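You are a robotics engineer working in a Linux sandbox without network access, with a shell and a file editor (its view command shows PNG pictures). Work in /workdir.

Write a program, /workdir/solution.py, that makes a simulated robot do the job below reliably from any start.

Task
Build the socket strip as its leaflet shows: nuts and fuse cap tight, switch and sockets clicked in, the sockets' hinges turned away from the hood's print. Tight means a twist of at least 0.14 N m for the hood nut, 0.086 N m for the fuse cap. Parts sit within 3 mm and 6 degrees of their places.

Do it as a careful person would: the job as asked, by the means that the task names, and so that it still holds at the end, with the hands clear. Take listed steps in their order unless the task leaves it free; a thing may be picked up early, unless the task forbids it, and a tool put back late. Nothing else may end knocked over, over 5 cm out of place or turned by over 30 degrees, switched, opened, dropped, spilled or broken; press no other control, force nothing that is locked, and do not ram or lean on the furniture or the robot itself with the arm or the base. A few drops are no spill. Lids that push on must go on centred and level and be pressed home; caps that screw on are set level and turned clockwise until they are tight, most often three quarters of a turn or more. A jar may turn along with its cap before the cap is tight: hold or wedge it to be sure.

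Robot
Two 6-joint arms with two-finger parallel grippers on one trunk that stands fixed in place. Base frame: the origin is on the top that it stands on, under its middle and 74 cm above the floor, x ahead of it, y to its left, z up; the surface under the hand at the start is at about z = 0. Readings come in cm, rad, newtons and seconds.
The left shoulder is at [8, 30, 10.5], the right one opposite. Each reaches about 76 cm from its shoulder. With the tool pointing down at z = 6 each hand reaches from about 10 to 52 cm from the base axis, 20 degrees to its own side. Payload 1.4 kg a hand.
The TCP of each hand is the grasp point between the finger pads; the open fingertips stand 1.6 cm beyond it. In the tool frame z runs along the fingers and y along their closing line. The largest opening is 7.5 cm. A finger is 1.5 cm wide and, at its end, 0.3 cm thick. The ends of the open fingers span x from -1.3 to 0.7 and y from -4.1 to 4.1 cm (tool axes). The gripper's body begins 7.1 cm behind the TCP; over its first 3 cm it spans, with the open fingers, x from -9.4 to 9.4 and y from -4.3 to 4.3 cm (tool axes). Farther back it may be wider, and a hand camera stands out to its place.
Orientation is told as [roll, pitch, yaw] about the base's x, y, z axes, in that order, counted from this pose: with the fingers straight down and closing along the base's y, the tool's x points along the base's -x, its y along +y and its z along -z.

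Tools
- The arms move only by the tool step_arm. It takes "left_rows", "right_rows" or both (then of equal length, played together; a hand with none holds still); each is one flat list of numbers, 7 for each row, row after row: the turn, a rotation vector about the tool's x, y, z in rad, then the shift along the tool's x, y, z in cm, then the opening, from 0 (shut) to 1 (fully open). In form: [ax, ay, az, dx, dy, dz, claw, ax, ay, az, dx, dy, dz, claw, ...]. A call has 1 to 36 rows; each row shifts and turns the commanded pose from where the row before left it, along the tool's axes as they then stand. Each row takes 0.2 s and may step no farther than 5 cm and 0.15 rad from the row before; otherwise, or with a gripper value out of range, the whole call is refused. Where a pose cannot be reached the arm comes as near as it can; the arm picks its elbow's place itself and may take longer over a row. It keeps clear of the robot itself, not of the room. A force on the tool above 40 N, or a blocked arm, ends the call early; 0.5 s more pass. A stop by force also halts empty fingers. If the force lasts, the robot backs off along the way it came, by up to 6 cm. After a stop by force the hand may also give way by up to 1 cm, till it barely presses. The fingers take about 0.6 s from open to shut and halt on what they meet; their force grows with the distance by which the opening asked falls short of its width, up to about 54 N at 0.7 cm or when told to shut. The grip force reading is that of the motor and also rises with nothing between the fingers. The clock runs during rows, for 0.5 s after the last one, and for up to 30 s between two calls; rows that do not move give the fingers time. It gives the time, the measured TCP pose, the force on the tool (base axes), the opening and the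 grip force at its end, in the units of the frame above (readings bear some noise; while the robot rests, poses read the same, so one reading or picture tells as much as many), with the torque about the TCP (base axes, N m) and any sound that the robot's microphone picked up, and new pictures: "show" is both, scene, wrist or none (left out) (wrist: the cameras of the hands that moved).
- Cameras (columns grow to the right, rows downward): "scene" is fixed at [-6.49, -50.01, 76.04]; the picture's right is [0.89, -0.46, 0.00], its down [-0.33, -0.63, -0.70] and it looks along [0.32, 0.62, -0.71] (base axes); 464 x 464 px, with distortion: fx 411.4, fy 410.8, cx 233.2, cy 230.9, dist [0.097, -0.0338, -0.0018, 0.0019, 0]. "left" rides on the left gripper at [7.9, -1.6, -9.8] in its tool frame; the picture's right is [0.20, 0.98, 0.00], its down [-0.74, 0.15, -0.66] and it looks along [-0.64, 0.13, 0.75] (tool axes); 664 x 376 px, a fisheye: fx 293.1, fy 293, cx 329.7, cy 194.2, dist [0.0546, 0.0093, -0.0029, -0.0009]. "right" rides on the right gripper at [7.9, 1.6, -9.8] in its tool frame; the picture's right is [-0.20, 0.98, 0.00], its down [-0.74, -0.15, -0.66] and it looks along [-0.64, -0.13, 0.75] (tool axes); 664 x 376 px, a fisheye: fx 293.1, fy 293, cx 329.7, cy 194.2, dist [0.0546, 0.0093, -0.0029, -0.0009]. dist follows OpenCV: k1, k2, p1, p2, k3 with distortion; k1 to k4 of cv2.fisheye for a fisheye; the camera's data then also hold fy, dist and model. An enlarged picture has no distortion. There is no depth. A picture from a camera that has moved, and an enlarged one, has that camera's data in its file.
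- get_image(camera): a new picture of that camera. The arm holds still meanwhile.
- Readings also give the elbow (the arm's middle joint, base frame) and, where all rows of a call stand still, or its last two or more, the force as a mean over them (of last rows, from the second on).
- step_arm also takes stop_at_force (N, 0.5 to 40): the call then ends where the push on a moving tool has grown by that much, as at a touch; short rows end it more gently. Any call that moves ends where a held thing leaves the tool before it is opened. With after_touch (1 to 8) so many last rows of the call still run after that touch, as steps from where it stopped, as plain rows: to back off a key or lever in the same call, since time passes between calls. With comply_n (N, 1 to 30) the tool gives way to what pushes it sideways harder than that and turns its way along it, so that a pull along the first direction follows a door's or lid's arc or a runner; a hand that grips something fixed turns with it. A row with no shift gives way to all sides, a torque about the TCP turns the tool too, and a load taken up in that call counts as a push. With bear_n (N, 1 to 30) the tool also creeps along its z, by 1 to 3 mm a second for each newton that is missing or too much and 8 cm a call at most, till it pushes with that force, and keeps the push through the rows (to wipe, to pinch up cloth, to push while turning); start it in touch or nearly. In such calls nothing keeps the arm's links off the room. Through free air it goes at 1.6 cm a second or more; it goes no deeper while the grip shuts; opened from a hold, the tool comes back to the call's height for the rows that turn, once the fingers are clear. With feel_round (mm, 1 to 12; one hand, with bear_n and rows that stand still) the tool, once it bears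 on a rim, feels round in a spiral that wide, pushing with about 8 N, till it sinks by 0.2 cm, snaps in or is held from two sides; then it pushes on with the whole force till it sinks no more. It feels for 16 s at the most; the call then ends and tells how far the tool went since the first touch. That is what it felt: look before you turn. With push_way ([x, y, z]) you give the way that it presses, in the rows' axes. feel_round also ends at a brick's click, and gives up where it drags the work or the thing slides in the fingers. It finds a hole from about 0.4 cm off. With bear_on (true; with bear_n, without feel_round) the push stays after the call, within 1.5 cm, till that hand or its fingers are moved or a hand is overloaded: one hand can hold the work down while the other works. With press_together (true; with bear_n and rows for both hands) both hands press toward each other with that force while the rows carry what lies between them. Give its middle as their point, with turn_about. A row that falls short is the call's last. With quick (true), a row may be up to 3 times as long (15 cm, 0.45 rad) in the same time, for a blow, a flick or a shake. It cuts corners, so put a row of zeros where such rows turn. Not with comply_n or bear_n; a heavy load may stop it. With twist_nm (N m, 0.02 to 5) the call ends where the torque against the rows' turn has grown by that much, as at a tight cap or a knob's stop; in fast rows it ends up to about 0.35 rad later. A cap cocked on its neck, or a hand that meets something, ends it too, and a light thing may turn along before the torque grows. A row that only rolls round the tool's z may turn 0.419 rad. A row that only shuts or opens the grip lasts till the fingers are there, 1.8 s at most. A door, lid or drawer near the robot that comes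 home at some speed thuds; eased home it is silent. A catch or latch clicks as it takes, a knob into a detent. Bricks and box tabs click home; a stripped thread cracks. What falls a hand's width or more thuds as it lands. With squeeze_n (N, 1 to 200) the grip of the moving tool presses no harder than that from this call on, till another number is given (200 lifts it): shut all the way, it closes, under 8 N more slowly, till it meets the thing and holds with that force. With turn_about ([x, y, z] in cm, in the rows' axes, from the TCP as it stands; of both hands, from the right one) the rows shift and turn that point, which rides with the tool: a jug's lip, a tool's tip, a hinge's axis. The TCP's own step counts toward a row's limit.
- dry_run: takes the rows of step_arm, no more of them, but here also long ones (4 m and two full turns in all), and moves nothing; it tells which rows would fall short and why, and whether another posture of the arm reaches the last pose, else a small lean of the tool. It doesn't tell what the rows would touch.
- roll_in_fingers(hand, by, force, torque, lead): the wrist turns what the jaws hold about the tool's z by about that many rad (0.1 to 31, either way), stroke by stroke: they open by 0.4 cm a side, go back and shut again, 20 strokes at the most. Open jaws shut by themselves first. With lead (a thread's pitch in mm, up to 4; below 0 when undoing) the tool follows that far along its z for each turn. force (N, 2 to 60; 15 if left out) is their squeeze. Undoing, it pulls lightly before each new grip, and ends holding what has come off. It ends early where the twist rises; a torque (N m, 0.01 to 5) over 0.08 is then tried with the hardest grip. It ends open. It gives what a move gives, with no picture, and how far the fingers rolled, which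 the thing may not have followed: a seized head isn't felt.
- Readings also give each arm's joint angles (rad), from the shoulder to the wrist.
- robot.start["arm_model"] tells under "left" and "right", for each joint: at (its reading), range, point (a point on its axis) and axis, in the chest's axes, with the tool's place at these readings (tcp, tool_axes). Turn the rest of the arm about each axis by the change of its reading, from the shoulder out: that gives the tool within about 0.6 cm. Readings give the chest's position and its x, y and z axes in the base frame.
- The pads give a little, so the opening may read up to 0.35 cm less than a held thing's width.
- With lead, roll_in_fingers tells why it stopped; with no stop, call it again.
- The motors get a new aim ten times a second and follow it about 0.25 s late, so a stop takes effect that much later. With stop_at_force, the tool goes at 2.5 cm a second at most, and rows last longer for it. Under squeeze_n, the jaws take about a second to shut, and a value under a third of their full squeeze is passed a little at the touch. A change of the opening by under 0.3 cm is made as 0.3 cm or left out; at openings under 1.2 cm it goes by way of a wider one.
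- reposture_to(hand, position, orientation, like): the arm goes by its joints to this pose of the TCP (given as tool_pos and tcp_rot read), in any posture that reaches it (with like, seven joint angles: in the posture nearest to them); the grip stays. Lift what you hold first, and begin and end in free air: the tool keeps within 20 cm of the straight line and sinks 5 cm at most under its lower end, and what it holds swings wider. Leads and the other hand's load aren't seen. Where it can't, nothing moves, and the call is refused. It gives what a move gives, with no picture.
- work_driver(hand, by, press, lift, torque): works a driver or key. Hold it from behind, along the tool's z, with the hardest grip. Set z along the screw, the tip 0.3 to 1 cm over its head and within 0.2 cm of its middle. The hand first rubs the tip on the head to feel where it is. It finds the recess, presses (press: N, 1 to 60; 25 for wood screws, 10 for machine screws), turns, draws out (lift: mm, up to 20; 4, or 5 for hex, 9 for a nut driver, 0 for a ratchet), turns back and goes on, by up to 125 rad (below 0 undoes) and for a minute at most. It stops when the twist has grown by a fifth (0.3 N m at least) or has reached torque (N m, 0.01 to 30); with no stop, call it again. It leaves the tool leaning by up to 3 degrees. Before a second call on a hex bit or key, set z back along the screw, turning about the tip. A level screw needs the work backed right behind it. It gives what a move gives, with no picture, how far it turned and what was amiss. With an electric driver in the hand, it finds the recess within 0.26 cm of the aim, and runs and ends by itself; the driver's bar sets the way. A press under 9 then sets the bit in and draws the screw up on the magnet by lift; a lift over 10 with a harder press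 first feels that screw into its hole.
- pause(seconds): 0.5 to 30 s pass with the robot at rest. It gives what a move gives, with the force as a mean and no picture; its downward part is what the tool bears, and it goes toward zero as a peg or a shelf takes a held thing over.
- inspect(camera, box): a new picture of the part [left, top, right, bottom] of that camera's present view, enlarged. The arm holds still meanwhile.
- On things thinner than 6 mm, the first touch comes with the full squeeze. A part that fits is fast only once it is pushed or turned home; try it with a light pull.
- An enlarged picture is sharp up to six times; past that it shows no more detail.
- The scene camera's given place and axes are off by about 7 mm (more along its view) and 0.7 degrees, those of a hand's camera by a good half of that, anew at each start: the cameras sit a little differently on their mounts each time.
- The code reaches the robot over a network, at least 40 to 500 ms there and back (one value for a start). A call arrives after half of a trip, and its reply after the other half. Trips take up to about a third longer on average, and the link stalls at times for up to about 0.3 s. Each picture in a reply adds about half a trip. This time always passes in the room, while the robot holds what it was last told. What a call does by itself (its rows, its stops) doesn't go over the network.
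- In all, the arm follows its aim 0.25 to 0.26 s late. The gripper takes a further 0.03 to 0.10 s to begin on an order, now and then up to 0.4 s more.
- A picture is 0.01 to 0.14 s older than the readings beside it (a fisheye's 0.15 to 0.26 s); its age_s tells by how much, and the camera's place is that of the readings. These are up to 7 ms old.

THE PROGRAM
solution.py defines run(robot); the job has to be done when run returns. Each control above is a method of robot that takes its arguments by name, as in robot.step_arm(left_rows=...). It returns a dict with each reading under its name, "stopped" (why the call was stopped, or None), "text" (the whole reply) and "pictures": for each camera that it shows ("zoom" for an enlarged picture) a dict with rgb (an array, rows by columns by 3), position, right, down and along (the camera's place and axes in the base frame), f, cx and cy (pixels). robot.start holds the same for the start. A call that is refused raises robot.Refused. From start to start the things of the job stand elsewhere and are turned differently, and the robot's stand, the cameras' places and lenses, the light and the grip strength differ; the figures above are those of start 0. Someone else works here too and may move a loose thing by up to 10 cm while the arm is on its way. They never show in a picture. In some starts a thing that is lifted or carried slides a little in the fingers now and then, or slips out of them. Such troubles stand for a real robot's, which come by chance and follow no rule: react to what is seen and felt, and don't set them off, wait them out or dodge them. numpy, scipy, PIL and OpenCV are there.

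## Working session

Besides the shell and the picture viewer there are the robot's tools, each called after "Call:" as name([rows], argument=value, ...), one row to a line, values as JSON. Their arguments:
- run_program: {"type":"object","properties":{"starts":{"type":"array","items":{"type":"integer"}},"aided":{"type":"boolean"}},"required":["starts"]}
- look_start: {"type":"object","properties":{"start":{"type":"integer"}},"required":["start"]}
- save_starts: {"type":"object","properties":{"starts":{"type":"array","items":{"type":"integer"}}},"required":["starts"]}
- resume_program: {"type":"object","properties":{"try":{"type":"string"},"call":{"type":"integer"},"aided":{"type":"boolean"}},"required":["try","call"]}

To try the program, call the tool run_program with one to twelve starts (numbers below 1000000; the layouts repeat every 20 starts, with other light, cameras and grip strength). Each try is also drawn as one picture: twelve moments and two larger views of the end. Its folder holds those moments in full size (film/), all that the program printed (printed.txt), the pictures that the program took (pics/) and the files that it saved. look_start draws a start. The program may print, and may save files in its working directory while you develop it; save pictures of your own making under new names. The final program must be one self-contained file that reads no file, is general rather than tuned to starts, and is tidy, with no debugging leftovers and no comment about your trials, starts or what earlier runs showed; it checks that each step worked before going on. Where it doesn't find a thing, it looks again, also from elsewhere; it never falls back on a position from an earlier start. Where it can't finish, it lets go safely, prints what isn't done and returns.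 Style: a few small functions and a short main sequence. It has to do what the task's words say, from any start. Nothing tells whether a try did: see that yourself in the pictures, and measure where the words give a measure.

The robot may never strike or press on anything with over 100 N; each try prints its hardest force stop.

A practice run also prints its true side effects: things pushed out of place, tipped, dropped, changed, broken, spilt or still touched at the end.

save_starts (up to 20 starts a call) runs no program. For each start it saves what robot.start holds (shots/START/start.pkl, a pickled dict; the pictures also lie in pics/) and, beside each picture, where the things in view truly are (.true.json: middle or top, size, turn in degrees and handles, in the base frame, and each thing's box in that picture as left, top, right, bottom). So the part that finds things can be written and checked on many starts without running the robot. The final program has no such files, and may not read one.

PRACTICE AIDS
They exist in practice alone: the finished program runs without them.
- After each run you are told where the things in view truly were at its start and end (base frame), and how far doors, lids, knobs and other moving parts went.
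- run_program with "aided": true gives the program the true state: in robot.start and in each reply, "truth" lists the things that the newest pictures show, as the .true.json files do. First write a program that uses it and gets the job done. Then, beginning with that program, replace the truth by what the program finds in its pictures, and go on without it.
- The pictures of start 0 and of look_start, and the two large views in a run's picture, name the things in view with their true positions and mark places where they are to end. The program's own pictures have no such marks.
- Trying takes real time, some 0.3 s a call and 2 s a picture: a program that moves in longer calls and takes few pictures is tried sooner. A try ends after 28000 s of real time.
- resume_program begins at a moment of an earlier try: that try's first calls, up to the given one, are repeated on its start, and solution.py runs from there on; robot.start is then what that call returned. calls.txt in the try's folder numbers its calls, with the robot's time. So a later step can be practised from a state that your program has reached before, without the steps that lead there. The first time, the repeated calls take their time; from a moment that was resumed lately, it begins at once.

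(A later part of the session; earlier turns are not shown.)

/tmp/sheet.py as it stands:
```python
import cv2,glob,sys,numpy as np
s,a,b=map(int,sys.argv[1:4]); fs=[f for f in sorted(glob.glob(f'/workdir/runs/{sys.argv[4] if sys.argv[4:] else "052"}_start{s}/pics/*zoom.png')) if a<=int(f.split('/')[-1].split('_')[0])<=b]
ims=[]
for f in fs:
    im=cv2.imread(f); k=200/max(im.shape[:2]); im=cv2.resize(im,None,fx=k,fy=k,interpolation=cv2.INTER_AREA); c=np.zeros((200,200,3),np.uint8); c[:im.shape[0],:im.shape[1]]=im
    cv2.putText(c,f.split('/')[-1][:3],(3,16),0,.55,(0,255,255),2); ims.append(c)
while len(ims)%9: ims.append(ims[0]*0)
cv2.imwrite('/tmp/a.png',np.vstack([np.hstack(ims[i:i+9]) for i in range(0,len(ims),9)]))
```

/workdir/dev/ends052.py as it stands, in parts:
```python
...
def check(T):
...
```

Call:
run_program(starts=[412,413,414,415,416,417,418,419,420,421,422,423])

```text
start 412: the program ran to its end; ended at 1812 s after 744 calls; force stops 0; side effects: none; picture: runs/053_start412/film.png
truly, at the start (base frame, cm): strip base middle [31.0, 28.4, 2.9], turned 106.0 degrees; brown bus bar middle [28.8, 55.5, 0.7], turned 0.0 degrees; green bus bar middle [42.6, 60.1, 0.7], turned -6.0 degrees; blue bus bar middle [16.6, 52.7, 0.7], turned -71.0 degrees; terminal block middle [30.3, 50.9, 0.8], turned 32.0 degrees; strip gland middle [9.6, 45.4, 1.2], turned -16.0 degrees; strip hood middle [43.3, 31.5, 1.9], turned -90.0 degrees; cartridge fuse middle [41.6, 51.1, 2.0], turned -104.0 degrees; hood nut middle [53.3, 27.9, 0.6], turned -160.0 degrees; hood nut middle [53.6, 19.1, 0.6], turned -82.0 degrees; snap-in socket middle [17.6, 31.8, 1.8], turned 159.0 degrees; snap-in socket middle [14.0, 20.0, 1.8], turned -178.0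 degrees; snap-in socket middle [30.8, 6.8, 1.8], turned -105.0 degrees; rocker switch middle [12.1, 6.5, 1.4], turned -91.0 degrees; fuse cap middle [47.4, 11.9, 0.8], turned 152.0 degrees; breaker box cover middle [45.2, -34.0, 3.8], turned -90.0 degrees
truly, at the end (base frame, cm): strip base middle [30.8, 28.3, 2.9], turned 108.0 degrees; brown bus bar middle [31.5, 32.9, 1.0], turned -72.0 degrees; green bus bar middle [29.6, 32.3, 1.0], turned -72.0 degrees; blue bus bar middle [27.7, 31.7, 1.0], turned 108.0 degrees; terminal block middle [32.7, 22.4, 1.1], turned -72.0 degrees; strip gland middle [35.8, 12.7, 1.5], turned 18.0 degrees; strip hood middle [30.8, 28.3, 2.2], turned 108.0 degrees; cartridge fuse middle [33.7, 19.3, 4.0], turned -161.0 degrees; hood nut middle [26.6, 41.6, 4.7], turned 80.0 degrees; hood nut middle [34.7, 15.9, 4.7], turned 175.0 degrees; snap-in socket middle [29.4, 32.3, 3.5], turned 107.0 degrees; snap-in socket middle [27.8, 37.6, 3.5], turned 108.0 degrees; snap-in socket middle [31.1, 27.0, 3.5], turned 107.0 degrees; rocker switch middle [32.7, 22.4, 3.8], turned 107.0 degrees; fuse cap middle [33.6, 19.3, 5.1], turned 130.0 degrees; socket lid middle [27.9, 37.7, 5.2], turned to -0.0 degrees (shut 0.0, open 115.0)
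truly, parts that move: socket lid turns from 0 (shut) to 115 (open) degrees: -0 at the start, -0 to -0 on the way, -0 at the end
nut: the left fingers missed their grip
The socket strip is built.

start 413: the program ran to its end; ended at 1808 s after 847 calls; force stops 0; side effects: none; picture: runs/053_start413/film.png
truly, at the start (base frame, cm): strip base middle [32.9, 29.7, 2.9], turned -87.0 degrees; brown bus bar middle [31.2, 60.1, 0.7], turned -178.0 degrees; green bus bar middle [12.8, 49.8, 0.7], turned -121.0 degrees; blue bus bar middle [52.3, 49.4, 0.7], turned 98.0 degrees; terminal block middle [29.6, 50.0, 0.8], turned 175.0 degrees; strip gland middle [15.6, 25.3, 1.2], turned -63.0 degrees; strip hood middle [42.8, 30.2, 1.9], turned -88.0 degrees; cartridge fuse middle [44.2, 52.6, 2.0], turned -119.0 degrees; hood nut middle [15.1, 30.9, 0.6], turned -69.0 degrees; hood nut middle [51.9, 25.8, 0.6], turned 173.0 degrees; snap-in socket middle [23.0, 13.9, 1.8], turned 80.0 degrees; snap-in socket middle [34.9, 7.9, 1.8], turned -78.0 degrees; snap-in socket middle [46.2, 6.0, 1.8], turned -148.0 degrees; rocker switch middle [23.3, 44.0, 1.4], turned -31.0 degrees; fuse cap middle [22.8, 38.2, 0.8], turned 143.0 degrees; breaker box cover middle [45.2, -34.0, 3.8], turned -90.0 degrees
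truly, at the end (base frame, cm): strip base middle [20.9, 20.4, 2.9], turned -130.0 degrees; brown bus bar middle [16.6, 18.5, 1.0], turned 50.0 degrees; green bus bar middle [18.2, 17.2, 1.0], turned 50.0 degrees; blue bus bar middle [19.7, 15.9, 1.0], turned 50.0 degrees; terminal block middle [24.9, 25.2, 1.1], turned 50.0 degrees; strip gland middle [31.4, 33.0, 1.5], turned 140.0 degrees; strip hood middle [20.8, 20.4, 2.2], turned -130.0 degrees; cartridge fuse middle [26.9, 27.7, 4.0], turned -72.0 degrees; hood nut middle [11.9, 9.7, 4.7], turned -177.0 degrees; hood nut middle [29.2, 30.4, 4.7], turned -95.0 degrees; snap-in socket middle [14.6, 12.9, 3.5], turned -130.0 degrees; snap-in socket middle [18.2, 17.1, 3.5], turned -130.0 degrees; snap-in socket middle [21.8, 21.4, 3.5], turned -130.0 degrees; rocker switch middle [24.8, 25.2, 3.8], turned -131.0 degrees; fuse cap middle [26.9, 27.6, 5.1], turned 32.0 degrees; breaker box base middle [27.9, -34.0, 4.0], turned -90.0 degrees
truly, parts that move: socket lid turns from 0 (shut) to 115 (open) degrees: -0 at the start, -0 to -0 on the way, -0 at the end
nut: the nut is not to be seen in the fingers
nut: the nut does not enter its seat
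The socket strip is built.

start 414: the program ran to its end; ended at 1638 s after 686 calls; force stops 0; side effects: none; picture: runs/053_start414/film.png
truly, at the start (base frame, cm): strip base middle [32.6, 12.3, 2.9], turned -88.0 degrees; brown bus bar middle [20.3, 36.8, 0.7], turned 17.0 degrees; green bus bar middle [18.5, 7.3, 0.7], turned -104.0 degrees; blue bus bar middle [29.7, 31.1, 0.7], turned -5.0 degrees; terminal block middle [25.3, 14.7, 0.8], turned 161.0 degrees; strip gland middle [35.1, 36.7, 1.2], turned -4.0 degrees; strip hood middle [44.7, 11.4, 1.9], turned -86.0 degrees; cartridge fuse middle [42.3, 36.0, 2.0], turned -86.0 degrees; hood nut middle [12.7, 2.8, 0.6], turned -46.0 degrees; hood nut middle [52.5, 4.3, 0.6], turned -86.0 degrees; snap-in socket middle [24.8, -19.6, 1.8], turned 174.0 degrees; snap-in socket middle [29.3, -11.8, 1.8], turned -110.0 degrees; snap-in socket middle [43.5, -16.5, 1.8], turned 129.0 degrees; rocker switch middle [13.1, 12.3, 1.4], turned -85.0 degrees; fuse cap middle [24.4, 25.6, 0.8], turned -55.0 degrees; rail nut middle [40.3, -30.5, 0.9], turned -90.0 degrees
truly, at the end (base frame, cm): strip base middle [32.2, 12.6, 2.9], turned -86.0 degrees; brown bus bar middle [30.5, 8.3, 1.0], turned -86.0 degrees; blue bus bar middle [34.5, 8.6, 1.0], turned -86.0 degrees; terminal block middle [31.9, 18.8, 1.1], turned 94.0 degrees; strip gland middle [31.2, 29.0, 1.5], turned -176.0 degrees; strip hood middle [32.2, 12.6, 2.2], turned -86.0 degrees; cartridge fuse middle [31.7, 22.0, 4.0], turned 92.0 degrees; hood nut middle [31.4, 25.6, 4.7], turned 57.0 degrees; hood nut middle [33.2, -1.3, 4.7], turned 166.0 degrees; snap-in socket middle [33.0, 2.8, 3.5], turned -86.0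 degrees; snap-in socket middle [32.2, 14.0, 3.5], turned -87.0 degrees; snap-in socket middle [32.6, 8.4, 3.5], turned -87.0 degrees; rocker switch middle [31.8, 18.8, 3.8], turned -87.0 degrees; fuse cap middle [31.6, 22.0, 5.1], turned 84.0 degrees; mounting rail middle [29.8, -37.0, 0.4], turned 0.0 degrees; slide-in gland middle [33.0, -30.5, 1.2], turned -90.0 degrees
truly, parts that move: socket lid turns from 0 (shut) to 115 (open) degrees: -0 at the start, -0 to -0 on the way, -0 at the end
The socket strip is built.

start 415: the program ran to its end; ended at 1523 s after 681 calls; force stops 0; side effects: none; picture: runs/053_start415/film.png
truly, at the start (base frame, cm): strip base middle [31.2, 21.4, 2.9], turned -78.0 degrees; brown bus bar middle [12.5, 42.4, 0.7], turned 102.0 degrees; green bus bar middle [36.1, 49.5, 0.7], turned 12.0 degrees; blue bus bar middle [25.4, 42.8, 0.7], turned 175.0 degrees; terminal block middle [18.0, 14.3, 0.8], turned -124.0 degrees; strip gland middle [50.8, 42.0, 1.2], turned 177.0 degrees; strip hood middle [45.7, 18.1, 1.9], turned -101.0 degrees; cartridge fuse middle [42.5, 43.2, 2.0], turned -60.0 degrees; hood nut middle [44.0, -1.9, 0.6], turned 110.0 degrees; hood nut middle [21.1, 8.6, 0.6], turned 43.0 degrees; snap-in socket middle [13.2, 2.6, 1.8], turned -22.0 degrees; snap-in socket middle [22.6, 0.7, 1.8], turned 88.0 degrees; snap-in socket middle [36.9, -3.0, 1.8], turned -94.0 degrees; rocker switch middle [25.1, -7.0, 1.4], turned -20.0 degrees; fuse cap middle [29.4, 0.0, 0.8], turned -30.0 degrees; rail nut middle [40.3, -20.5, 0.9], turned -90.0 degrees
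truly, at the end (base frame, cm): strip base middle [29.9, 21.2, 2.9], turned -74.0 degrees; brown bus bar middle [29.1, 16.6, 1.0], turned 106.0 degrees; green bus bar middle [31.1, 17.2, 1.0], turned -74.0 degrees; blue bus bar middle [33.0, 17.7, 1.0], turned 106.0 degrees; strip hood middle [29.9, 21.2, 2.2], turned -74.0 degrees; hood nut middle [33.7, 7.8, 4.7], turned 67.0 degrees; hood nut middle [26.3, 33.7, 4.7], turned -76.0 degrees; snap-in socket middle [31.1, 17.2, 3.5], turned -74.0 degrees; snap-in socket middle [29.6, 22.6, 3.5], turned -74.0 degrees; snap-in socket middle [32.6, 11.8, 3.5], turned -74.0 degrees; rocker switch middle [28.2, 27.2, 3.8], turned -75.0 degrees; fuse cap middle [27.3, 30.3, 5.1], turned -69.0 degrees; socket lid middle [29.4, 22.5, 5.2], turned to -0.0 degrees (shut 0.0, open 115.0); breaker box base middle [27.9, -44.0, 4.0], turned -90.0 degrees; mounting rail middle [29.8, -27.0, 0.4], turned 0.0 degrees; socket lid middle [30.9, 17.1, 5.2], turned to -0.0 degrees (shut 0.0, open 115.0)
truly, parts that move: socket lid turns from 0 (shut) to 115 (open) degrees: -0 at the start, -0 to -0 on the way, -0 at the end; socket lid turns from 0 (shut) to 115 (open) degrees: -0 at the start, -0 to -0 on the way, -0 at the end; socket lid turns from 0 (shut) to 115 (open) degrees: -0 at the start, -0 to -0 on the way, -0 at the end
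The socket strip is built.

start 416: the program ran to its end; ended at 1763 s after 679 calls; force stops 0; side effects: none; picture: runs/053_start416/film.png
truly, at the start (base frame, cm): strip base middle [30.7, 11.8, 2.9], turned -91.0 degrees; brown bus bar middle [21.5, 33.3, 0.7], turned -21.0 degrees; green bus bar middle [40.8, 38.2, 0.7], turned -176.0 degrees; blue bus bar middle [39.0, 41.1, 0.7], turned -3.0 degrees; terminal block middle [52.5, 7.6, 0.8], turned 120.0 degrees; strip gland middle [23.4, 22.8, 1.2], turned -38.0 degrees; strip hood middle [43.1, 12.5, 1.9], turned -100.0 degrees; cartridge fuse middle [43.1, 33.7, 2.0], turned -97.0 degrees; hood nut middle [9.9, 15.8, 0.6], turned 95.0 degrees; hood nut middle [14.7, 4.3, 0.6], turned -54.0 degrees; snap-in socket middle [22.0, 6.9, 1.8], turned -106.0 degrees; snap-in socket middle [26.2, -14.2, 1.8], turned -3.0 degrees; snap-in socket middle [36.1, -16.0, 1.8], turned -74.0 degrees; rocker switch middle [23.6, -6.8, 1.4], turned -40.0 degrees; fuse cap middle [44.0, -15.5, 0.8], turned -16.0 degrees; rail nut middle [40.3, -30.5, 0.9], turned -90.0 degrees
truly, at the end (base frame, cm): strip base middle [30.0, 11.2, 2.9], turned -90.0 degrees; brown bus bar middle [28.0, 7.0, 1.0], turned -90.0 degrees; green bus bar middle [30.0, 7.0, 1.0], turned 90.0 degrees; blue bus bar middle [32.0, 7.0, 1.0], turned -90.0 degrees; terminal block middle [30.0, 17.4, 1.1], turned -90.0 degrees; strip gland middle [30.0, 27.6, 1.5], turned -180.0 degrees; strip hood middle [30.0, 11.2, 2.2], turned -90.0 degrees; cartridge fuse middle [30.0, 20.6, 4.0], turned -153.0 degrees; hood nut middle [30.0, 24.2, 4.7], turned 91.0 degrees; hood nut middle [30.0, -2.8, 4.7], turned -78.0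 degrees; snap-in socket middle [30.1, 1.4, 3.5], turned -90.0 degrees; snap-in socket middle [30.1, 12.6, 3.5], turned -90.0 degrees; snap-in socket middle [30.1, 7.0, 3.5], turned -90.0 degrees; rocker switch middle [30.0, 17.4, 3.8], turned -90.0 degrees; fuse cap middle [30.0, 20.6, 5.1], turned -151.0 degrees; mounting rail middle [29.8, -37.0, 0.4], turned 0.0 degrees
truly, parts that move: socket lid turns from 0 (shut) to 115 (open) degrees: -0 at the start, -0 to -0 on the way, -0 at the end
block: the left hand does not get to its grip
The socket strip is built.

start 417: the program ran to its end; ended at 1515 s after 656 calls; force stops 0; side effects: none; picture: runs/053_start417/film.png
truly, at the start (base frame, cm): strip base middle [34.3, 21.5, 2.9], turned -90.0 degrees; brown bus bar middle [30.4, 45.0, 0.7], turned -10.0 degrees; green bus bar middle [31.1, 49.4, 0.7], turned 0.0 degrees; blue bus bar middle [18.5, 35.7, 0.7], turned -106.0 degrees; terminal block middle [25.4, 15.2, 0.8], turned 86.0 degrees; strip gland middle [22.8, 22.4, 1.2], turned 14.0 degrees; strip hood middle [46.4, 16.3, 1.9], turned 85.0 degrees; cartridge fuse middle [43.1, 38.2, 2.0], turned -67.0 degrees; hood nut middle [17.5, 5.5, 0.6], turned -31.0 degrees; hood nut middle [19.1, 14.0, 0.6], turned -126.0 degrees; snap-in socket middle [35.2, -6.7, 1.8], turned -94.0 degrees; snap-in socket middle [26.5, 0.3, 1.8], turned 164.0 degrees; snap-in socket middle [48.7, -8.6, 1.8], turned -112.0 degrees; rocker switch middle [25.0, 32.5, 1.4], turned -129.0 degrees; fuse cap middle [16.6, -5.9, 0.8], turned 87.0 degrees; rail nut middle [40.3, -20.5, 0.9], turned -90.0 degrees
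truly, at the end (base frame, cm): strip base middle [33.3, 21.0, 2.9], turned -86.0 degrees; brown bus bar middle [31.6, 16.6, 1.0], turned -86.0 degrees; green bus bar middle [33.6, 16.8, 1.0], turned -86.0 degrees; blue bus bar middle [35.6, 16.9, 1.0], turned 94.0 degrees; terminal block middle [32.8, 27.1, 1.1], turned -86.0 degrees; strip gland middle [32.0, 37.3, 1.5], turned -176.0 degrees; strip hood middle [33.3, 21.0, 2.2], turned -85.0 degrees; cartridge fuse middle [32.5, 30.3, 4.0], turned 93.0 degrees; hood nut middle [34.3, 7.0, 4.7], turned 132.0 degrees; snap-in socket middle [33.7, 16.8, 3.5], turned -86.0 degrees; snap-in socket middle [34.1, 11.2, 3.5], turned -86.0 degrees; snap-in socket middle [33.2, 22.4, 3.5], turned -86.0 degrees; rocker switch middle [32.8, 27.2, 3.8], turned -85.0 degrees; socket lid middle [33.0, 22.4, 5.2], turned to -0.0 degrees (shut 0.0, open 115.0); breaker box base middle [27.9, -44.0, 4.0], turned -90.0 degrees; mounting rail middle [29.8, -27.0, 0.4], turned 0.0 degrees
truly, parts that move: socket lid turns from 0 (shut) to 115 (open) degrees: -0 at the start, -0 to -0 on the way, -0 at the end
The socket strip is built.

start 418: the program ran to its end; ended at 1596 s after 684 calls; force stops 0; side effects: none; picture: runs/053_start418/film.png
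truly, at the start (base frame, cm): strip base middle [31.8, 11.5, 2.9], turned -90.0 degrees; brown bus bar middle [29.2, 33.2, 0.7], turned 179.0 degrees; green bus bar middle [21.7, 37.8, 0.7], turned 174.0 degrees; blue bus bar middle [14.2, 16.8, 0.7], turned -80.0 degrees; terminal block middle [23.7, 13.4, 0.8], turned 111.0 degrees; strip gland middle [14.5, -1.4, 1.2], turned -133.0 degrees; strip hood middle [46.7, 9.9, 1.9], turned -86.0 degrees; cartridge fuse middle [46.8, 35.1, 2.0], turned -65.0 degrees; hood nut middle [47.3, -21.0, 0.6], turned -104.0 degrees; hood nut middle [18.4, -7.6, 0.6], turned 87.0 degrees; snap-in socket middle [26.5, -16.5, 1.8], turned -31.0 degrees; snap-in socket middle [38.8, -13.9, 1.8], turned 29.0 degrees; snap-in socket middle [52.1, -14.5, 1.8], turned -176.0 degrees; rocker switch middle [8.4, -1.5, 1.4], turned 158.0 degrees; fuse cap middle [20.1, -1.3, 0.8], turned -61.0 degrees; rail nut middle [40.3, -30.5, 0.9], turned -90.0 degrees
truly, at the end (base frame, cm): strip base middle [31.5, 11.2, 2.9], turned -88.0 degrees; brown bus bar middle [29.6, 6.9, 1.0], turned 91.0 degrees; green bus bar middle [31.6, 7.0, 1.0], turned 91.0 degrees; terminal block middle [31.3, 17.4, 1.1], turned 92.0 degrees; strip hood middle [31.5, 11.2, 2.2], turned -88.0 degrees; cartridge fuse middle [31.1, 20.6, 4.0], turned 90.0 degrees; hood nut middle [31.9, -2.8, 4.7], turned -79.0 degrees; hood nut middle [31.1, 24.2, 4.7], turned -56.0 degrees; snap-in socket middle [31.7, 7.0, 3.5], turned -89.0 degrees; snap-in socket middle [31.8, 1.4, 3.5], turned -88.0 degrees; snap-in socket middle [31.5, 12.6, 3.5], turned -88.0 degrees; rocker switch middle [31.3, 17.4, 3.8], turned -89.0 degrees; fuse cap middle [31.2, 20.6, 5.1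], turned -62.0 degrees; mounting rail middle [29.8, -37.0, 0.4], turned 0.0 degrees; slide-in gland middle [33.0, -30.5, 1.2], turned -90.0 degrees; earth bar middle [26.3, -27.5, 1.1], turned -90.0 degrees
truly, parts that move: socket lid turns from 0 (shut) to 115 (open) degrees: -0 at the start, -0 to -0 on the way, -0 at the end
The socket strip is built.

start 419: the program ran to its end; ended at 1604 s after 729 calls; force stops 0; side effects: none; picture: runs/053_start419/film.png
truly, at the start (base frame, cm): strip base middle [26.6, 6.3, 2.9], turned -90.0 degrees; brown bus bar middle [23.1, 30.9, 0.7], turned -3.0 degrees; green bus bar middle [26.0, 35.2, 0.7], turned 0.0 degrees; blue bus bar middle [5.0, 16.2, 0.7], turned 154.0 degrees; terminal block middle [17.3, 0.0, 0.8], turned -137.0 degrees; strip gland middle [45.6, 4.1, 1.2], turned 111.0 degrees; strip hood middle [38.3, 6.5, 1.9], turned -90.0 degrees; cartridge fuse middle [47.4, 27.9, 2.0], turned -73.0 degrees; hood nut middle [14.9, 19.0, 0.6], turned -85.0 degrees; hood nut middle [7.8, -0.6, 0.6], turned -134.0 degrees; snap-in socket middle [18.5, -22.4, 1.8], turned 177.0 degrees; snap-in socket middle [16.2, -13.9, 1.8], turned -93.0 degrees; snap-in socket middle [45.0, -17.8, 1.8], turned 146.0 degrees; rocker switch middle [41.4, 25.6, 1.4], turned 100.0 degrees; fuse cap middle [20.0, 9.5, 0.8], turned -175.0 degrees; rail nut middle [35.3, -29.5, 0.9], turned -90.0 degrees
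truly, at the end (base frame, cm): strip base middle [25.9, 6.0, 2.9], turned -88.0 degrees; brown bus bar middle [24.1, 1.7, 1.0], turned 92.0 degrees; green bus bar middle [26.1, 1.8, 1.0], turned -88.0 degrees; strip gland middle [25.3, 22.3, 1.5], turned -178.0 degrees; strip hood middle [26.0, 6.0, 2.2], turned -88.0 degrees; cartridge fuse middle [25.6, 15.3, 4.0], turned -118.0 degrees; hood nut middle [25.4, 19.0, 4.7], turned -168.0 degrees; hood nut middle [26.5, -8.0, 4.7], turned 121.0 degrees; snap-in socket middle [26.5, -3.8, 3.5], turned -88.0 degrees; snap-in socket middle [26.2, 1.8, 3.5], turned -88.0 degrees; snap-in socket middle [26.0, 7.4, 3.5], turned -88.0 degrees; rocker switch middle [25.7, 12.2, 3.8], turned -87.0 degrees; fuse cap middle [25.6, 15.4, 5.1], turned -69.0 degrees; slide-in gland middle [28.0, -35.5, 1.2], turned -90.0 degrees; slide-in gland middle [28.0, -29.5, 1.2], turned -90.0 degrees; earth bar middle [21.3, -32.5, 1.1], turned -90.0 degrees
truly, parts that move: socket lid turns from 0 (shut) to 115 (open) degrees: -0 at the start, -0 to -0 on the way, -0 at the end
blue bar: the arm was stopped on its way
The socket strip is built.

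start 420: the program ran to its end; ended at 1593 s after 660 calls; force stops 0; side effects: none; picture: runs/053_start420/film.png
truly, at the start (base frame, cm): strip base middle [31.3, 8.7, 2.9], turned -88.0 degrees; brown bus bar middle [21.2, 31.3, 0.7], turned 8.0 degrees; green bus bar middle [26.9, 41.9, 0.7], turned 155.0 degrees; blue bus bar middle [12.4, -0.3, 0.7], turned -77.0 degrees; terminal block middle [38.3, 40.4, 0.8], turned 26.0 degrees; strip gland middle [19.3, -2.5, 1.2], turned -101.0 degrees; strip hood middle [40.9, 8.1, 1.9], turned -93.0 degrees; cartridge fuse middle [34.1, 32.5, 2.0], turned -70.0 degrees; hood nut middle [15.8, -17.5, 0.6], turned 98.0 degrees; hood nut middle [18.2, 16.7, 0.6], turned -29.0 degrees; snap-in socket middle [21.5, -16.2, 1.8], turned 88.0 degrees; snap-in socket middle [31.3, -14.9, 1.8], turned 122.0 degrees; snap-in socket middle [39.4, -18.5, 1.8], turned -104.0 degrees; rocker switch middle [40.7, 29.2, 1.4], turned -117.0 degrees; fuse cap middle [19.3, -8.6, 0.8], turned -79.0 degrees; rail nut middle [40.3, -30.5, 0.9], turned -90.0 degrees
truly, at the end (base frame, cm): strip base middle [31.0, 8.7, 2.9], turned -83.0 degrees; brown bus bar middle [29.5, 4.3, 1.0], turned 97.0 degrees; green bus bar middle [31.5, 4.5, 1.0], turned 97.0 degrees; terminal block middle [30.2, 14.8, 1.1], turned -83.0 degrees; strip gland middle [28.9, 24.9, 1.5], turned -173.0 degrees; strip hood middle [31.0, 8.7, 2.2], turned -83.0 degrees; cartridge fuse middle [29.8, 18.0, 4.0], turned 65.0 degrees; hood nut middle [29.3, 21.5, 4.7], turned 120.0 degrees; hood nut middle [32.7, -5.2, 4.7], turned 83.0 degrees; snap-in socket middle [31.6, 4.5, 3.5], turned -83.0 degrees; snap-in socket middle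 [30.9, 10.1, 3.5], turned -83.0 degrees; snap-in socket middle [32.3, -1.0, 3.5], turned -83.0 degrees; rocker switch middle [30.2, 14.8, 3.8], turned -84.0 degrees; fuse cap middle [29.8, 18.0, 5.1], turned 90.0 degrees; mounting rail middle [29.8, -37.0, 0.4], turned 0.0 degrees; fuse block middle [33.8, 32.5, 0.7], turned -70.0 degrees
truly, parts that move: socket lid turns from 0 (shut) to 115 (open) degrees: -0 at the start, -0 to -0 on the way, -0 at the end
brown bar: the brown bar has gone down beside its slots
The socket strip is built.

start 421: the program ran to its end; ended at 1787 s after 696 calls; force stops 0; side effects: none; picture: runs/053_start421/film.png
truly, at the start (base frame, cm): strip base middle [33.9, 15.4, 2.9], turned -88.0 degrees; brown bus bar middle [21.5, 36.0, 0.7], turned 18.0 degrees; green bus bar middle [49.4, 41.6, 0.7], turned 160.0 degrees; blue bus bar middle [29.7, 41.6, 0.7], turned -176.0 degrees; terminal block middle [24.0, 21.5, 0.8], turned 105.0 degrees; strip gland middle [21.6, 5.7, 1.2], turned 4.0 degrees; strip hood middle [43.3, 11.5, 1.9], turned -90.0 degrees; cartridge fuse middle [52.4, 21.5, 2.0], turned -77.0 degrees; hood nut middle [10.4, 2.7, 0.6], turned -179.0 degrees; hood nut middle [15.5, 17.1, 0.6], turned 116.0 degrees; snap-in socket middle [41.2, -11.9, 1.8], turned 130.0 degrees; snap-in socket middle [27.1, -16.4, 1.8], turned -16.0 degrees; snap-in socket middle [50.6, 14.0, 1.8], turned 14.0 degrees; rocker switch middle [30.5, -9.0, 1.4], turned 12.0 degrees; fuse cap middle [51.7, -5.8, 0.8], turned -51.0 degrees; rail nut middle [40.3, -30.5, 0.9], turned -90.0 degrees
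truly, at the end (base frame, cm): strip base middle [33.1, 15.8, 2.9], turned -86.0 degrees; brown bus bar middle [31.4, 11.5, 1.0], turned -86.0 degrees; green bus bar middle [33.4, 11.6, 1.0], turned 94.0 degrees; blue bus bar middle [35.4, 11.8, 1.0], turned 94.0 degrees; terminal block middle [32.7, 22.0, 1.1], turned 94.0 degrees; strip hood middle [33.1, 15.8, 2.2], turned -86.0 degrees; hood nut middle [32.1, 28.7, 4.7], turned -77.0 degrees; hood nut middle [34.2, 1.8, 4.7], turned 105.0 degrees; snap-in socket middle [33.1, 17.2, 3.5], turned -86.0 degrees; snap-in socket middle [33.5, 11.6, 3.5], turned -86.0 degrees; snap-in socket middle [33.9, 6.0, 3.5], turned -86.0 degrees; rocker switch middle [32.6, 22.0, 3.8], turned -86.0 degrees; fuse cap middle [32.4, 25.2, 5.1], turned -23.0 degrees; mounting rail middle [29.8, -37.0, 0.4], turned 0.0 degrees; slide-in gland middle [33.0, -30.5, 1.2], turned -90.0 degrees; earth bar middle [26.3, -27.5, 1.1], turned -90.0 degrees
truly, parts that move: socket lid turns from 0 (shut) to 115 (open) degrees: -0 at the start, -0 to -0 on the way, -0 at the end
The socket strip is built.

start 422: the program ran to its end; ended at 1651 s after 691 calls; force stops 0; side effects: none; picture: runs/053_start422/film.png
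truly, at the start (base frame, cm): strip base middle [33.5, 14.6, 2.9], turned -96.0 degrees; brown bus bar middle [28.9, 36.3, 0.7], turned 4.0 degrees; green bus bar middle [46.1, 42.7, 0.7], turned -178.0 degrees; blue bus bar middle [29.8, 33.2, 0.7], turned -3.0 degrees; terminal block middle [22.3, 23.5, 0.8], turned 75.0 degrees; strip gland middle [19.9, 18.0, 1.2], turned -22.0 degrees; strip hood middle [46.6, 12.4, 1.9], turned 81.0 degrees; cartridge fuse middle [50.7, 34.8, 2.0], turned -88.0 degrees; hood nut middle [52.9, -10.6, 0.6], turned 116.0 degrees; hood nut middle [40.6, -12.9, 0.6], turned -101.0 degrees; snap-in socket middle [14.8, -6.8, 1.8], turned -42.0 degrees; snap-in socket middle [12.1, 3.0, 1.8], turned -52.0 degrees; snap-in socket middle [34.5, -11.7, 1.8], turned 22.0 degrees; rocker switch middle [21.1, 10.8, 1.4], turned 124.0 degrees; fuse cap middle [24.8, -17.0, 0.8], turned 140.0 degrees; rail nut middle [40.3, -30.5, 0.9], turned -90.0 degrees
truly, at the end (base frame, cm): strip base middle [32.9, 14.6, 2.9], turned -93.0 degrees; brown bus bar middle [30.7, 10.5, 1.0], turned -93.0 degrees; green bus bar middle [32.7, 10.4, 1.0], turned 87.0 degrees; blue bus bar middle [34.7, 10.3, 1.0], turned -93.0 degrees; strip hood middle [32.9, 14.7, 2.2], turned -93.0 degrees; cartridge fuse middle [33.4, 24.0, 4.0], turned -94.0 degrees; hood nut middle [33.6, 27.6, 4.7], turned 147.0 degrees; hood nut middle [32.1, 0.7, 4.7], turned 75.0 degrees; snap-in socket middle [33.1, 16.1, 3.5], turned -94.0 degrees; snap-in socket middle [32.5, 4.9, 3.5], turned -93.0 degrees; snap-in socket middle [32.8, 10.5, 3.5], turned -93.0 degrees; rocker switch middle [33.2, 20.9, 3.8], turned -93.0 degrees; fuse cap middle [33.4, 24.0, 5.1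], turned 172.0 degrees; mounting rail middle [29.8, -37.0, 0.4], turned 0.0 degrees; slide-in gland middle [33.0, -30.5, 1.2], turned -90.0 degrees; earth bar middle [26.3, -27.5, 1.1], turned -90.0 degrees
truly, parts that move: socket lid turns from 0 (shut) to 115 (open) degrees: -0 at the start, -0 to -0 on the way, -0 at the end
The socket strip is built.

start 423: the program ran to its end; ended at 1585 s after 705 calls; force stops 0; side effects: none; picture: runs/053_start423/film.png
truly, at the start (base frame, cm): strip base middle [33.1, 19.3, 2.9], turned -86.0 degrees; brown bus bar middle [18.1, 44.5, 0.7], turned -2.0 degrees; green bus bar middle [17.8, 38.0, 0.7], turned 174.0 degrees; blue bus bar middle [39.7, 39.6, 0.7], turned 174.0 degrees; terminal block middle [18.8, 31.9, 0.8], turned -34.0 degrees; strip gland middle [48.9, 45.3, 1.2], turned 42.0 degrees; strip hood middle [45.4, 18.4, 1.9], turned -78.0 degrees; cartridge fuse middle [31.7, 45.0, 2.0], turned -99.0 degrees; hood nut middle [16.0, 21.2, 0.6], turned 15.0 degrees; hood nut middle [33.1, -2.4, 0.6], turned 57.0 degrees; snap-in socket middle [18.3, 9.2, 1.8], turned -19.0 degrees; snap-in socket middle [23.8, -5.3, 1.8], turned -88.0 degrees; snap-in socket middle [50.8, -7.2, 1.8], turned -151.0 degrees; fuse cap middle [10.0, -0.8, 0.8], turned -109.0 degrees; rail nut middle [40.3, -20.5, 0.9], turned -90.0 degrees; cover nut middle [46.3, -23.5, 0.7], turned -90.0 degrees
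truly, at the end (base frame, cm): strip base middle [32.3, 19.0, 2.9], turned -83.0 degrees; brown bus bar middle [30.9, 14.6, 1.0], turned -83.0 degrees; green bus bar middle [32.8, 14.8, 1.0], turned 97.0 degrees; blue bus bar middle [34.8, 15.1, 1.0], turned 97.0 degrees; strip gland middle [30.3, 35.3, 1.5], turned -173.0 degrees; strip hood middle [32.3, 19.0, 2.2], turned -83.0 degrees; cartridge fuse middle [31.1, 28.3, 4.0], turned -117.0 degrees; hood nut middle [34.1, 5.1, 4.7], turned 34.0 degrees; hood nut middle [30.7, 31.9, 4.7], turned 67.0 degrees; snap-in socket middle [32.9, 14.9, 3.5], turned -83.0 degrees; snap-in socket middle [33.6, 9.3, 3.5], turned -83.0 degrees; snap-in socket middle [32.2, 20.4, 3.5], turned -83.0 degrees; rocker switch middle [31.5, 25.2, 3.8], turned -83.0 degrees; fuse cap middle [31.1, 28.3, 5.1], turned -165.0 degrees; socket lid middle [32.0, 20.4, 5.2], turned to -0.0 degrees (shut 0.0, open 115.0); mounting rail middle [29.8, -27.0, 0.4], turned 0.0 degrees
truly, parts that move: socket lid turns from 0 (shut) to 115 (open) degrees: -0 at the start, -0 to -0 on the way, -0 at the end; socket lid turns from 0 (shut) to 115 (open) degrees: -0 at the start, -0 to -0 on the way, -0 at the end; socket lid turns from 0 (shut) to 115 (open) degrees: -0 at the start, -0 to -0 on the way, -0 at the end; socket lid turns from 0 (shut) to 115 (open) degrees: -0 at the start, -0 to -0 on the way, -0 at the end; socket lid turns from 0 (shut) to 115 (open) degrees: -0 at the start, -0 to -0 on the way, -0 at the end; socket lid turns from 0 (shut) to 115 (open) degrees: -0 at the start, -0 to -0 on the way, -0 at the end; socket lid turns from 0 (shut) to 115 (open) degrees: -0 at the start, -0 to -0 on the way, -0 at the end; socket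 lid turns from 0 (shut) to 115 (open) degrees: -0 at the start, -0 to -0 on the way, -0 at the end
The socket strip is built.
```

```bash
cd /workdir && cat > dev/ends053.py <<'E'
from ends052 import check
check({
412:"base 30.8 28.3 2.9 108;brown 31.5 32.9 1.0 -72;green 29.6 32.3 1.0 -72;blue 27.7 31.7 1.0 108;block 32.7 22.4 1.1 -72;gland 35.8 12.7 1.5 18;hood 30.8 28.3 2.2 108;fuse 33.7 19.3 4.0 0;nut 26.6 41.6 4.7 0;nut 34.7 15.9 4.7 0;socket 29.4 32.3 3.5 107;socket 27.8 37.6 3.5 108;socket 31.1 27.0 3.5 107;switch 32.7 22.4 3.8 107;cap 33.6 19.3 5.1 0",
413:"base 20.9 20.4 2.9 -130;brown 16.6 18.5 1.0 50;green 18.2 17.2 1.0 50;blue 19.7 15.9 1.0 50;block 24.9 25.2 1.1 50;gland 31.4 33.0 1.5 140;hood 20.8 20.4 2.2 -130;fuse 26.9 27.7 4.0 0;nut 11.9 9.7 4.7 0;nut 29.2 30.4 4.7 0;socket 14.6 12.9 3.5 -130;socket 18.2 17.1 3.5 -130;socket 21.8 21.4 3.5 -130;switch 24.8 25.2 3.8 -131;cap 26.9 27.6 5.1 0",
414:"base 32.2 12.6 2.9 -86;brown 30.5 8.3 1.0 -86;blue 34.5 8.6 1.0 -86;block 31.9 18.8 1.1 94;gland 31.2 29.0 1.5 -176;hood 32.2 12.6 2.2 -86;fuse 31.7 22.0 4.0 0;nut 31.4 25.6 4.7 0;nut 33.2 -1.3 4.7 0;socket 33.0 2.8 3.5 -86;socket 32.2 14.0 3.5 -87;socket 32.6 8.4 3.5 -87;switch 31.8 18.8 3.8 -87;cap 31.6 22.0 5.1 0",
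415:"base 29.9 21.2 2.9 -74;brown 29.1 16.6 1.0 106;green 31.1 17.2 1.0 -74;blue 33.0 17.7 1.0 106;hood 29.9 21.2 2.2 -74;nut 33.7 7.8 4.7 0;nut 26.3 33.7 4.7 0;socket 31.1 17.2 3.5 -74;socket 29.6 22.6 3.5 -74;socket 32.6 11.8 3.5 -74;switch 28.2 27.2 3.8 -75;cap 27.3 30.3 5.1 0",
416:"base 30.0 11.2 2.9 -90;brown 28.0 7.0 1.0 -90;green 30.0 7.0 1.0 90;blue 32.0 7.0 1.0 -90;block 30.0 17.4 1.1 -90;gland 30.0 27.6 1.5 -180;hood 30.0 11.2 2.2 -90;fuse 30.0 20.6 4.0 0;nut 30.0 24.2 4.7 0;nut 30.0 -2.8 4.7 0;socket 30.1 1.4 3.5 -90;socket 30.1 12.6 3.5 -90;socket 30.1 7.0 3.5 -90;switch 30.0 17.4 3.8 -90;cap 30.0 20.6 5.1 0",
417:"base 33.3 21.0 2.9 -86;brown 31.6 16.6 1.0 -86;green 33.6 16.8 1.0 -86;blue 35.6 16.9 1.0 94;block 32.8 27.1 1.1 -86;gland 32.0 37.3 1.5 -176;hood 33.3 21.0 2.2 -85;fuse 32.5 30.3 4.0 0;nut 34.3 7.0 4.7 0;socket 33.7 16.8 3.5 -86;socket 34.1 11.2 3.5 -86;socket 33.2 22.4 3.5 -86;switch 32.8 27.2 3.8 -85",
418:"base 31.5 11.2 2.9 -88;brown 29.6 6.9 1.0 91;green 31.6 7.0 1.0 91;block 31.3 17.4 1.1 92;hood 31.5 11.2 2.2 -88;fuse 31.1 20.6 4.0 0;nut 31.9 -2.8 4.7 0;nut 31.1 24.2 4.7 0;socket 31.7 7.0 3.5 -89;socket 31.8 1.4 3.5 -88;socket 31.5 12.6 3.5 -88;switch 31.3 17.4 3.8 -89;cap 31.2 20.6 5.1 0",
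419:"base 25.9 6.0 2.9 -88;brown 24.1 1.7 1.0 92;green 26.1 1.8 1.0 -88;gland 25.3 22.3 1.5 -178;hood 26.0 6.0 2.2 -88;fuse 25.6 15.3 4.0 0;nut 25.4 19.0 4.7 0;nut 26.5 -8.0 4.7 0;socket 26.5 -3.8 3.5 -88;socket 26.2 1.8 3.5 -88;socket 26.0 7.4 3.5 -88;switch 25.7 12.2 3.8 -87;cap 25.6 15.4 5.1 0",
420:"base 31.0 8.7 2.9 -83;brown 29.5 4.3 1.0 97;green 31.5 4.5 1.0 97;block 30.2 14.8 1.1 -83;gland 28.9 24.9 1.5 -173;hood 31.0 8.7 2.2 -83;fuse 29.8 18.0 4.0 0;nut 29.3 21.5 4.7 0;nut 32.7 -5.2 4.7 0;socket 31.6 4.5 3.5 -83;socket 30.9 10.1 3.5 -83;socket 32.3 -1.0 3.5 -83;switch 30.2 14.8 3.8 -84;cap 29.8 18.0 5.1 0",
421:"base 33.1 15.8 2.9 -86;brown 31.4 11.5 1.0 -86;green 33.4 11.6 1.0 94;blue 35.4 11.8 1.0 94;block 32.7 22.0 1.1 94;hood 33.1 15.8 2.2 -86;nut 32.1 28.7 4.7 0;nut 34.2 1.8 4.7 0;socket 33.1 17.2 3.5 -86;socket 33.5 11.6 3.5 -86;socket 33.9 6.0 3.5 -86;switch 32.6 22.0 3.8 -86;cap 32.4 25.2 5.1 0",
422:"base 32.9 14.6 2.9 -93;brown 30.7 10.5 1.0 -93;green 32.7 10.4 1.0 87;blue 34.7 10.3 1.0 -93;hood 32.9 14.7 2.2 -93;fuse 33.4 24.0 4.0 0;nut 33.6 27.6 4.7 0;nut 32.1 0.7 4.7 0;socket 33.1 16.1 3.5 -94;socket 32.5 4.9 3.5 -93;socket 32.8 10.5 3.5 -93;switch 33.2 20.9 3.8 -93;cap 33.4 24.0 5.1 0",
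423:"base 32.3 19.0 2.9 -83;brown 30.9 14.6 1.0 -83;green 32.8 14.8 1.0 97;blue 34.8 15.1 1.0 97;gland 30.3 35.3 1.5 -173;hood 32.3 19.0 2.2 -83;fuse 31.1 28.3 4.0 0;nut 34.1 5.1 4.7 0;nut 30.7 31.9 4.7 0;socket 32.9 14.9 3.5 -83;socket 33.6 9.3 3.5 -83;socket 32.2 20.4 3.5 -83;switch 31.5 25.2 3.8 -83;cap 31.1 28.3 5.1 0"})
E
cd dev && python3 ends053.py && cd .. && python3 /tmp/sheet.py 413 235 560 053
```

```text
412 worst 1.4 mm (socket) worst turn 1 deg not listed: []
413 worst 1.1 mm (fuse) worst turn 1 deg not listed: []
414 worst 1.7 mm (gland) worst turn 1 deg not listed: ['green']
415 worst 1.0 mm (socket) worst turn 1 deg not listed: ['block', 'gland', 'fuse']
416 worst 1.0 mm (socket) worst turn 0 deg not listed: []
417 worst 1.6 mm (fuse) worst turn 1 deg not listed: ['cap', 'nut']
418 worst 0.9 mm (nut) worst turn 1 deg not listed: ['blue', 'gland']
419 worst 2.6 mm (socket) worst turn 1 deg not listed: ['blue', 'block']
420 worst 1.5 mm (nut) worst turn 1 deg not listed: ['blue']
421 worst 1.3 mm (nut) worst turn 0 deg not listed: ['gland', 'fuse']
422 worst 1.6 mm (socket) worst turn 1 deg not listed: ['block', 'gland']
423 worst 1.1 mm (socket) worst turn 0 deg not listed: ['block']
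```

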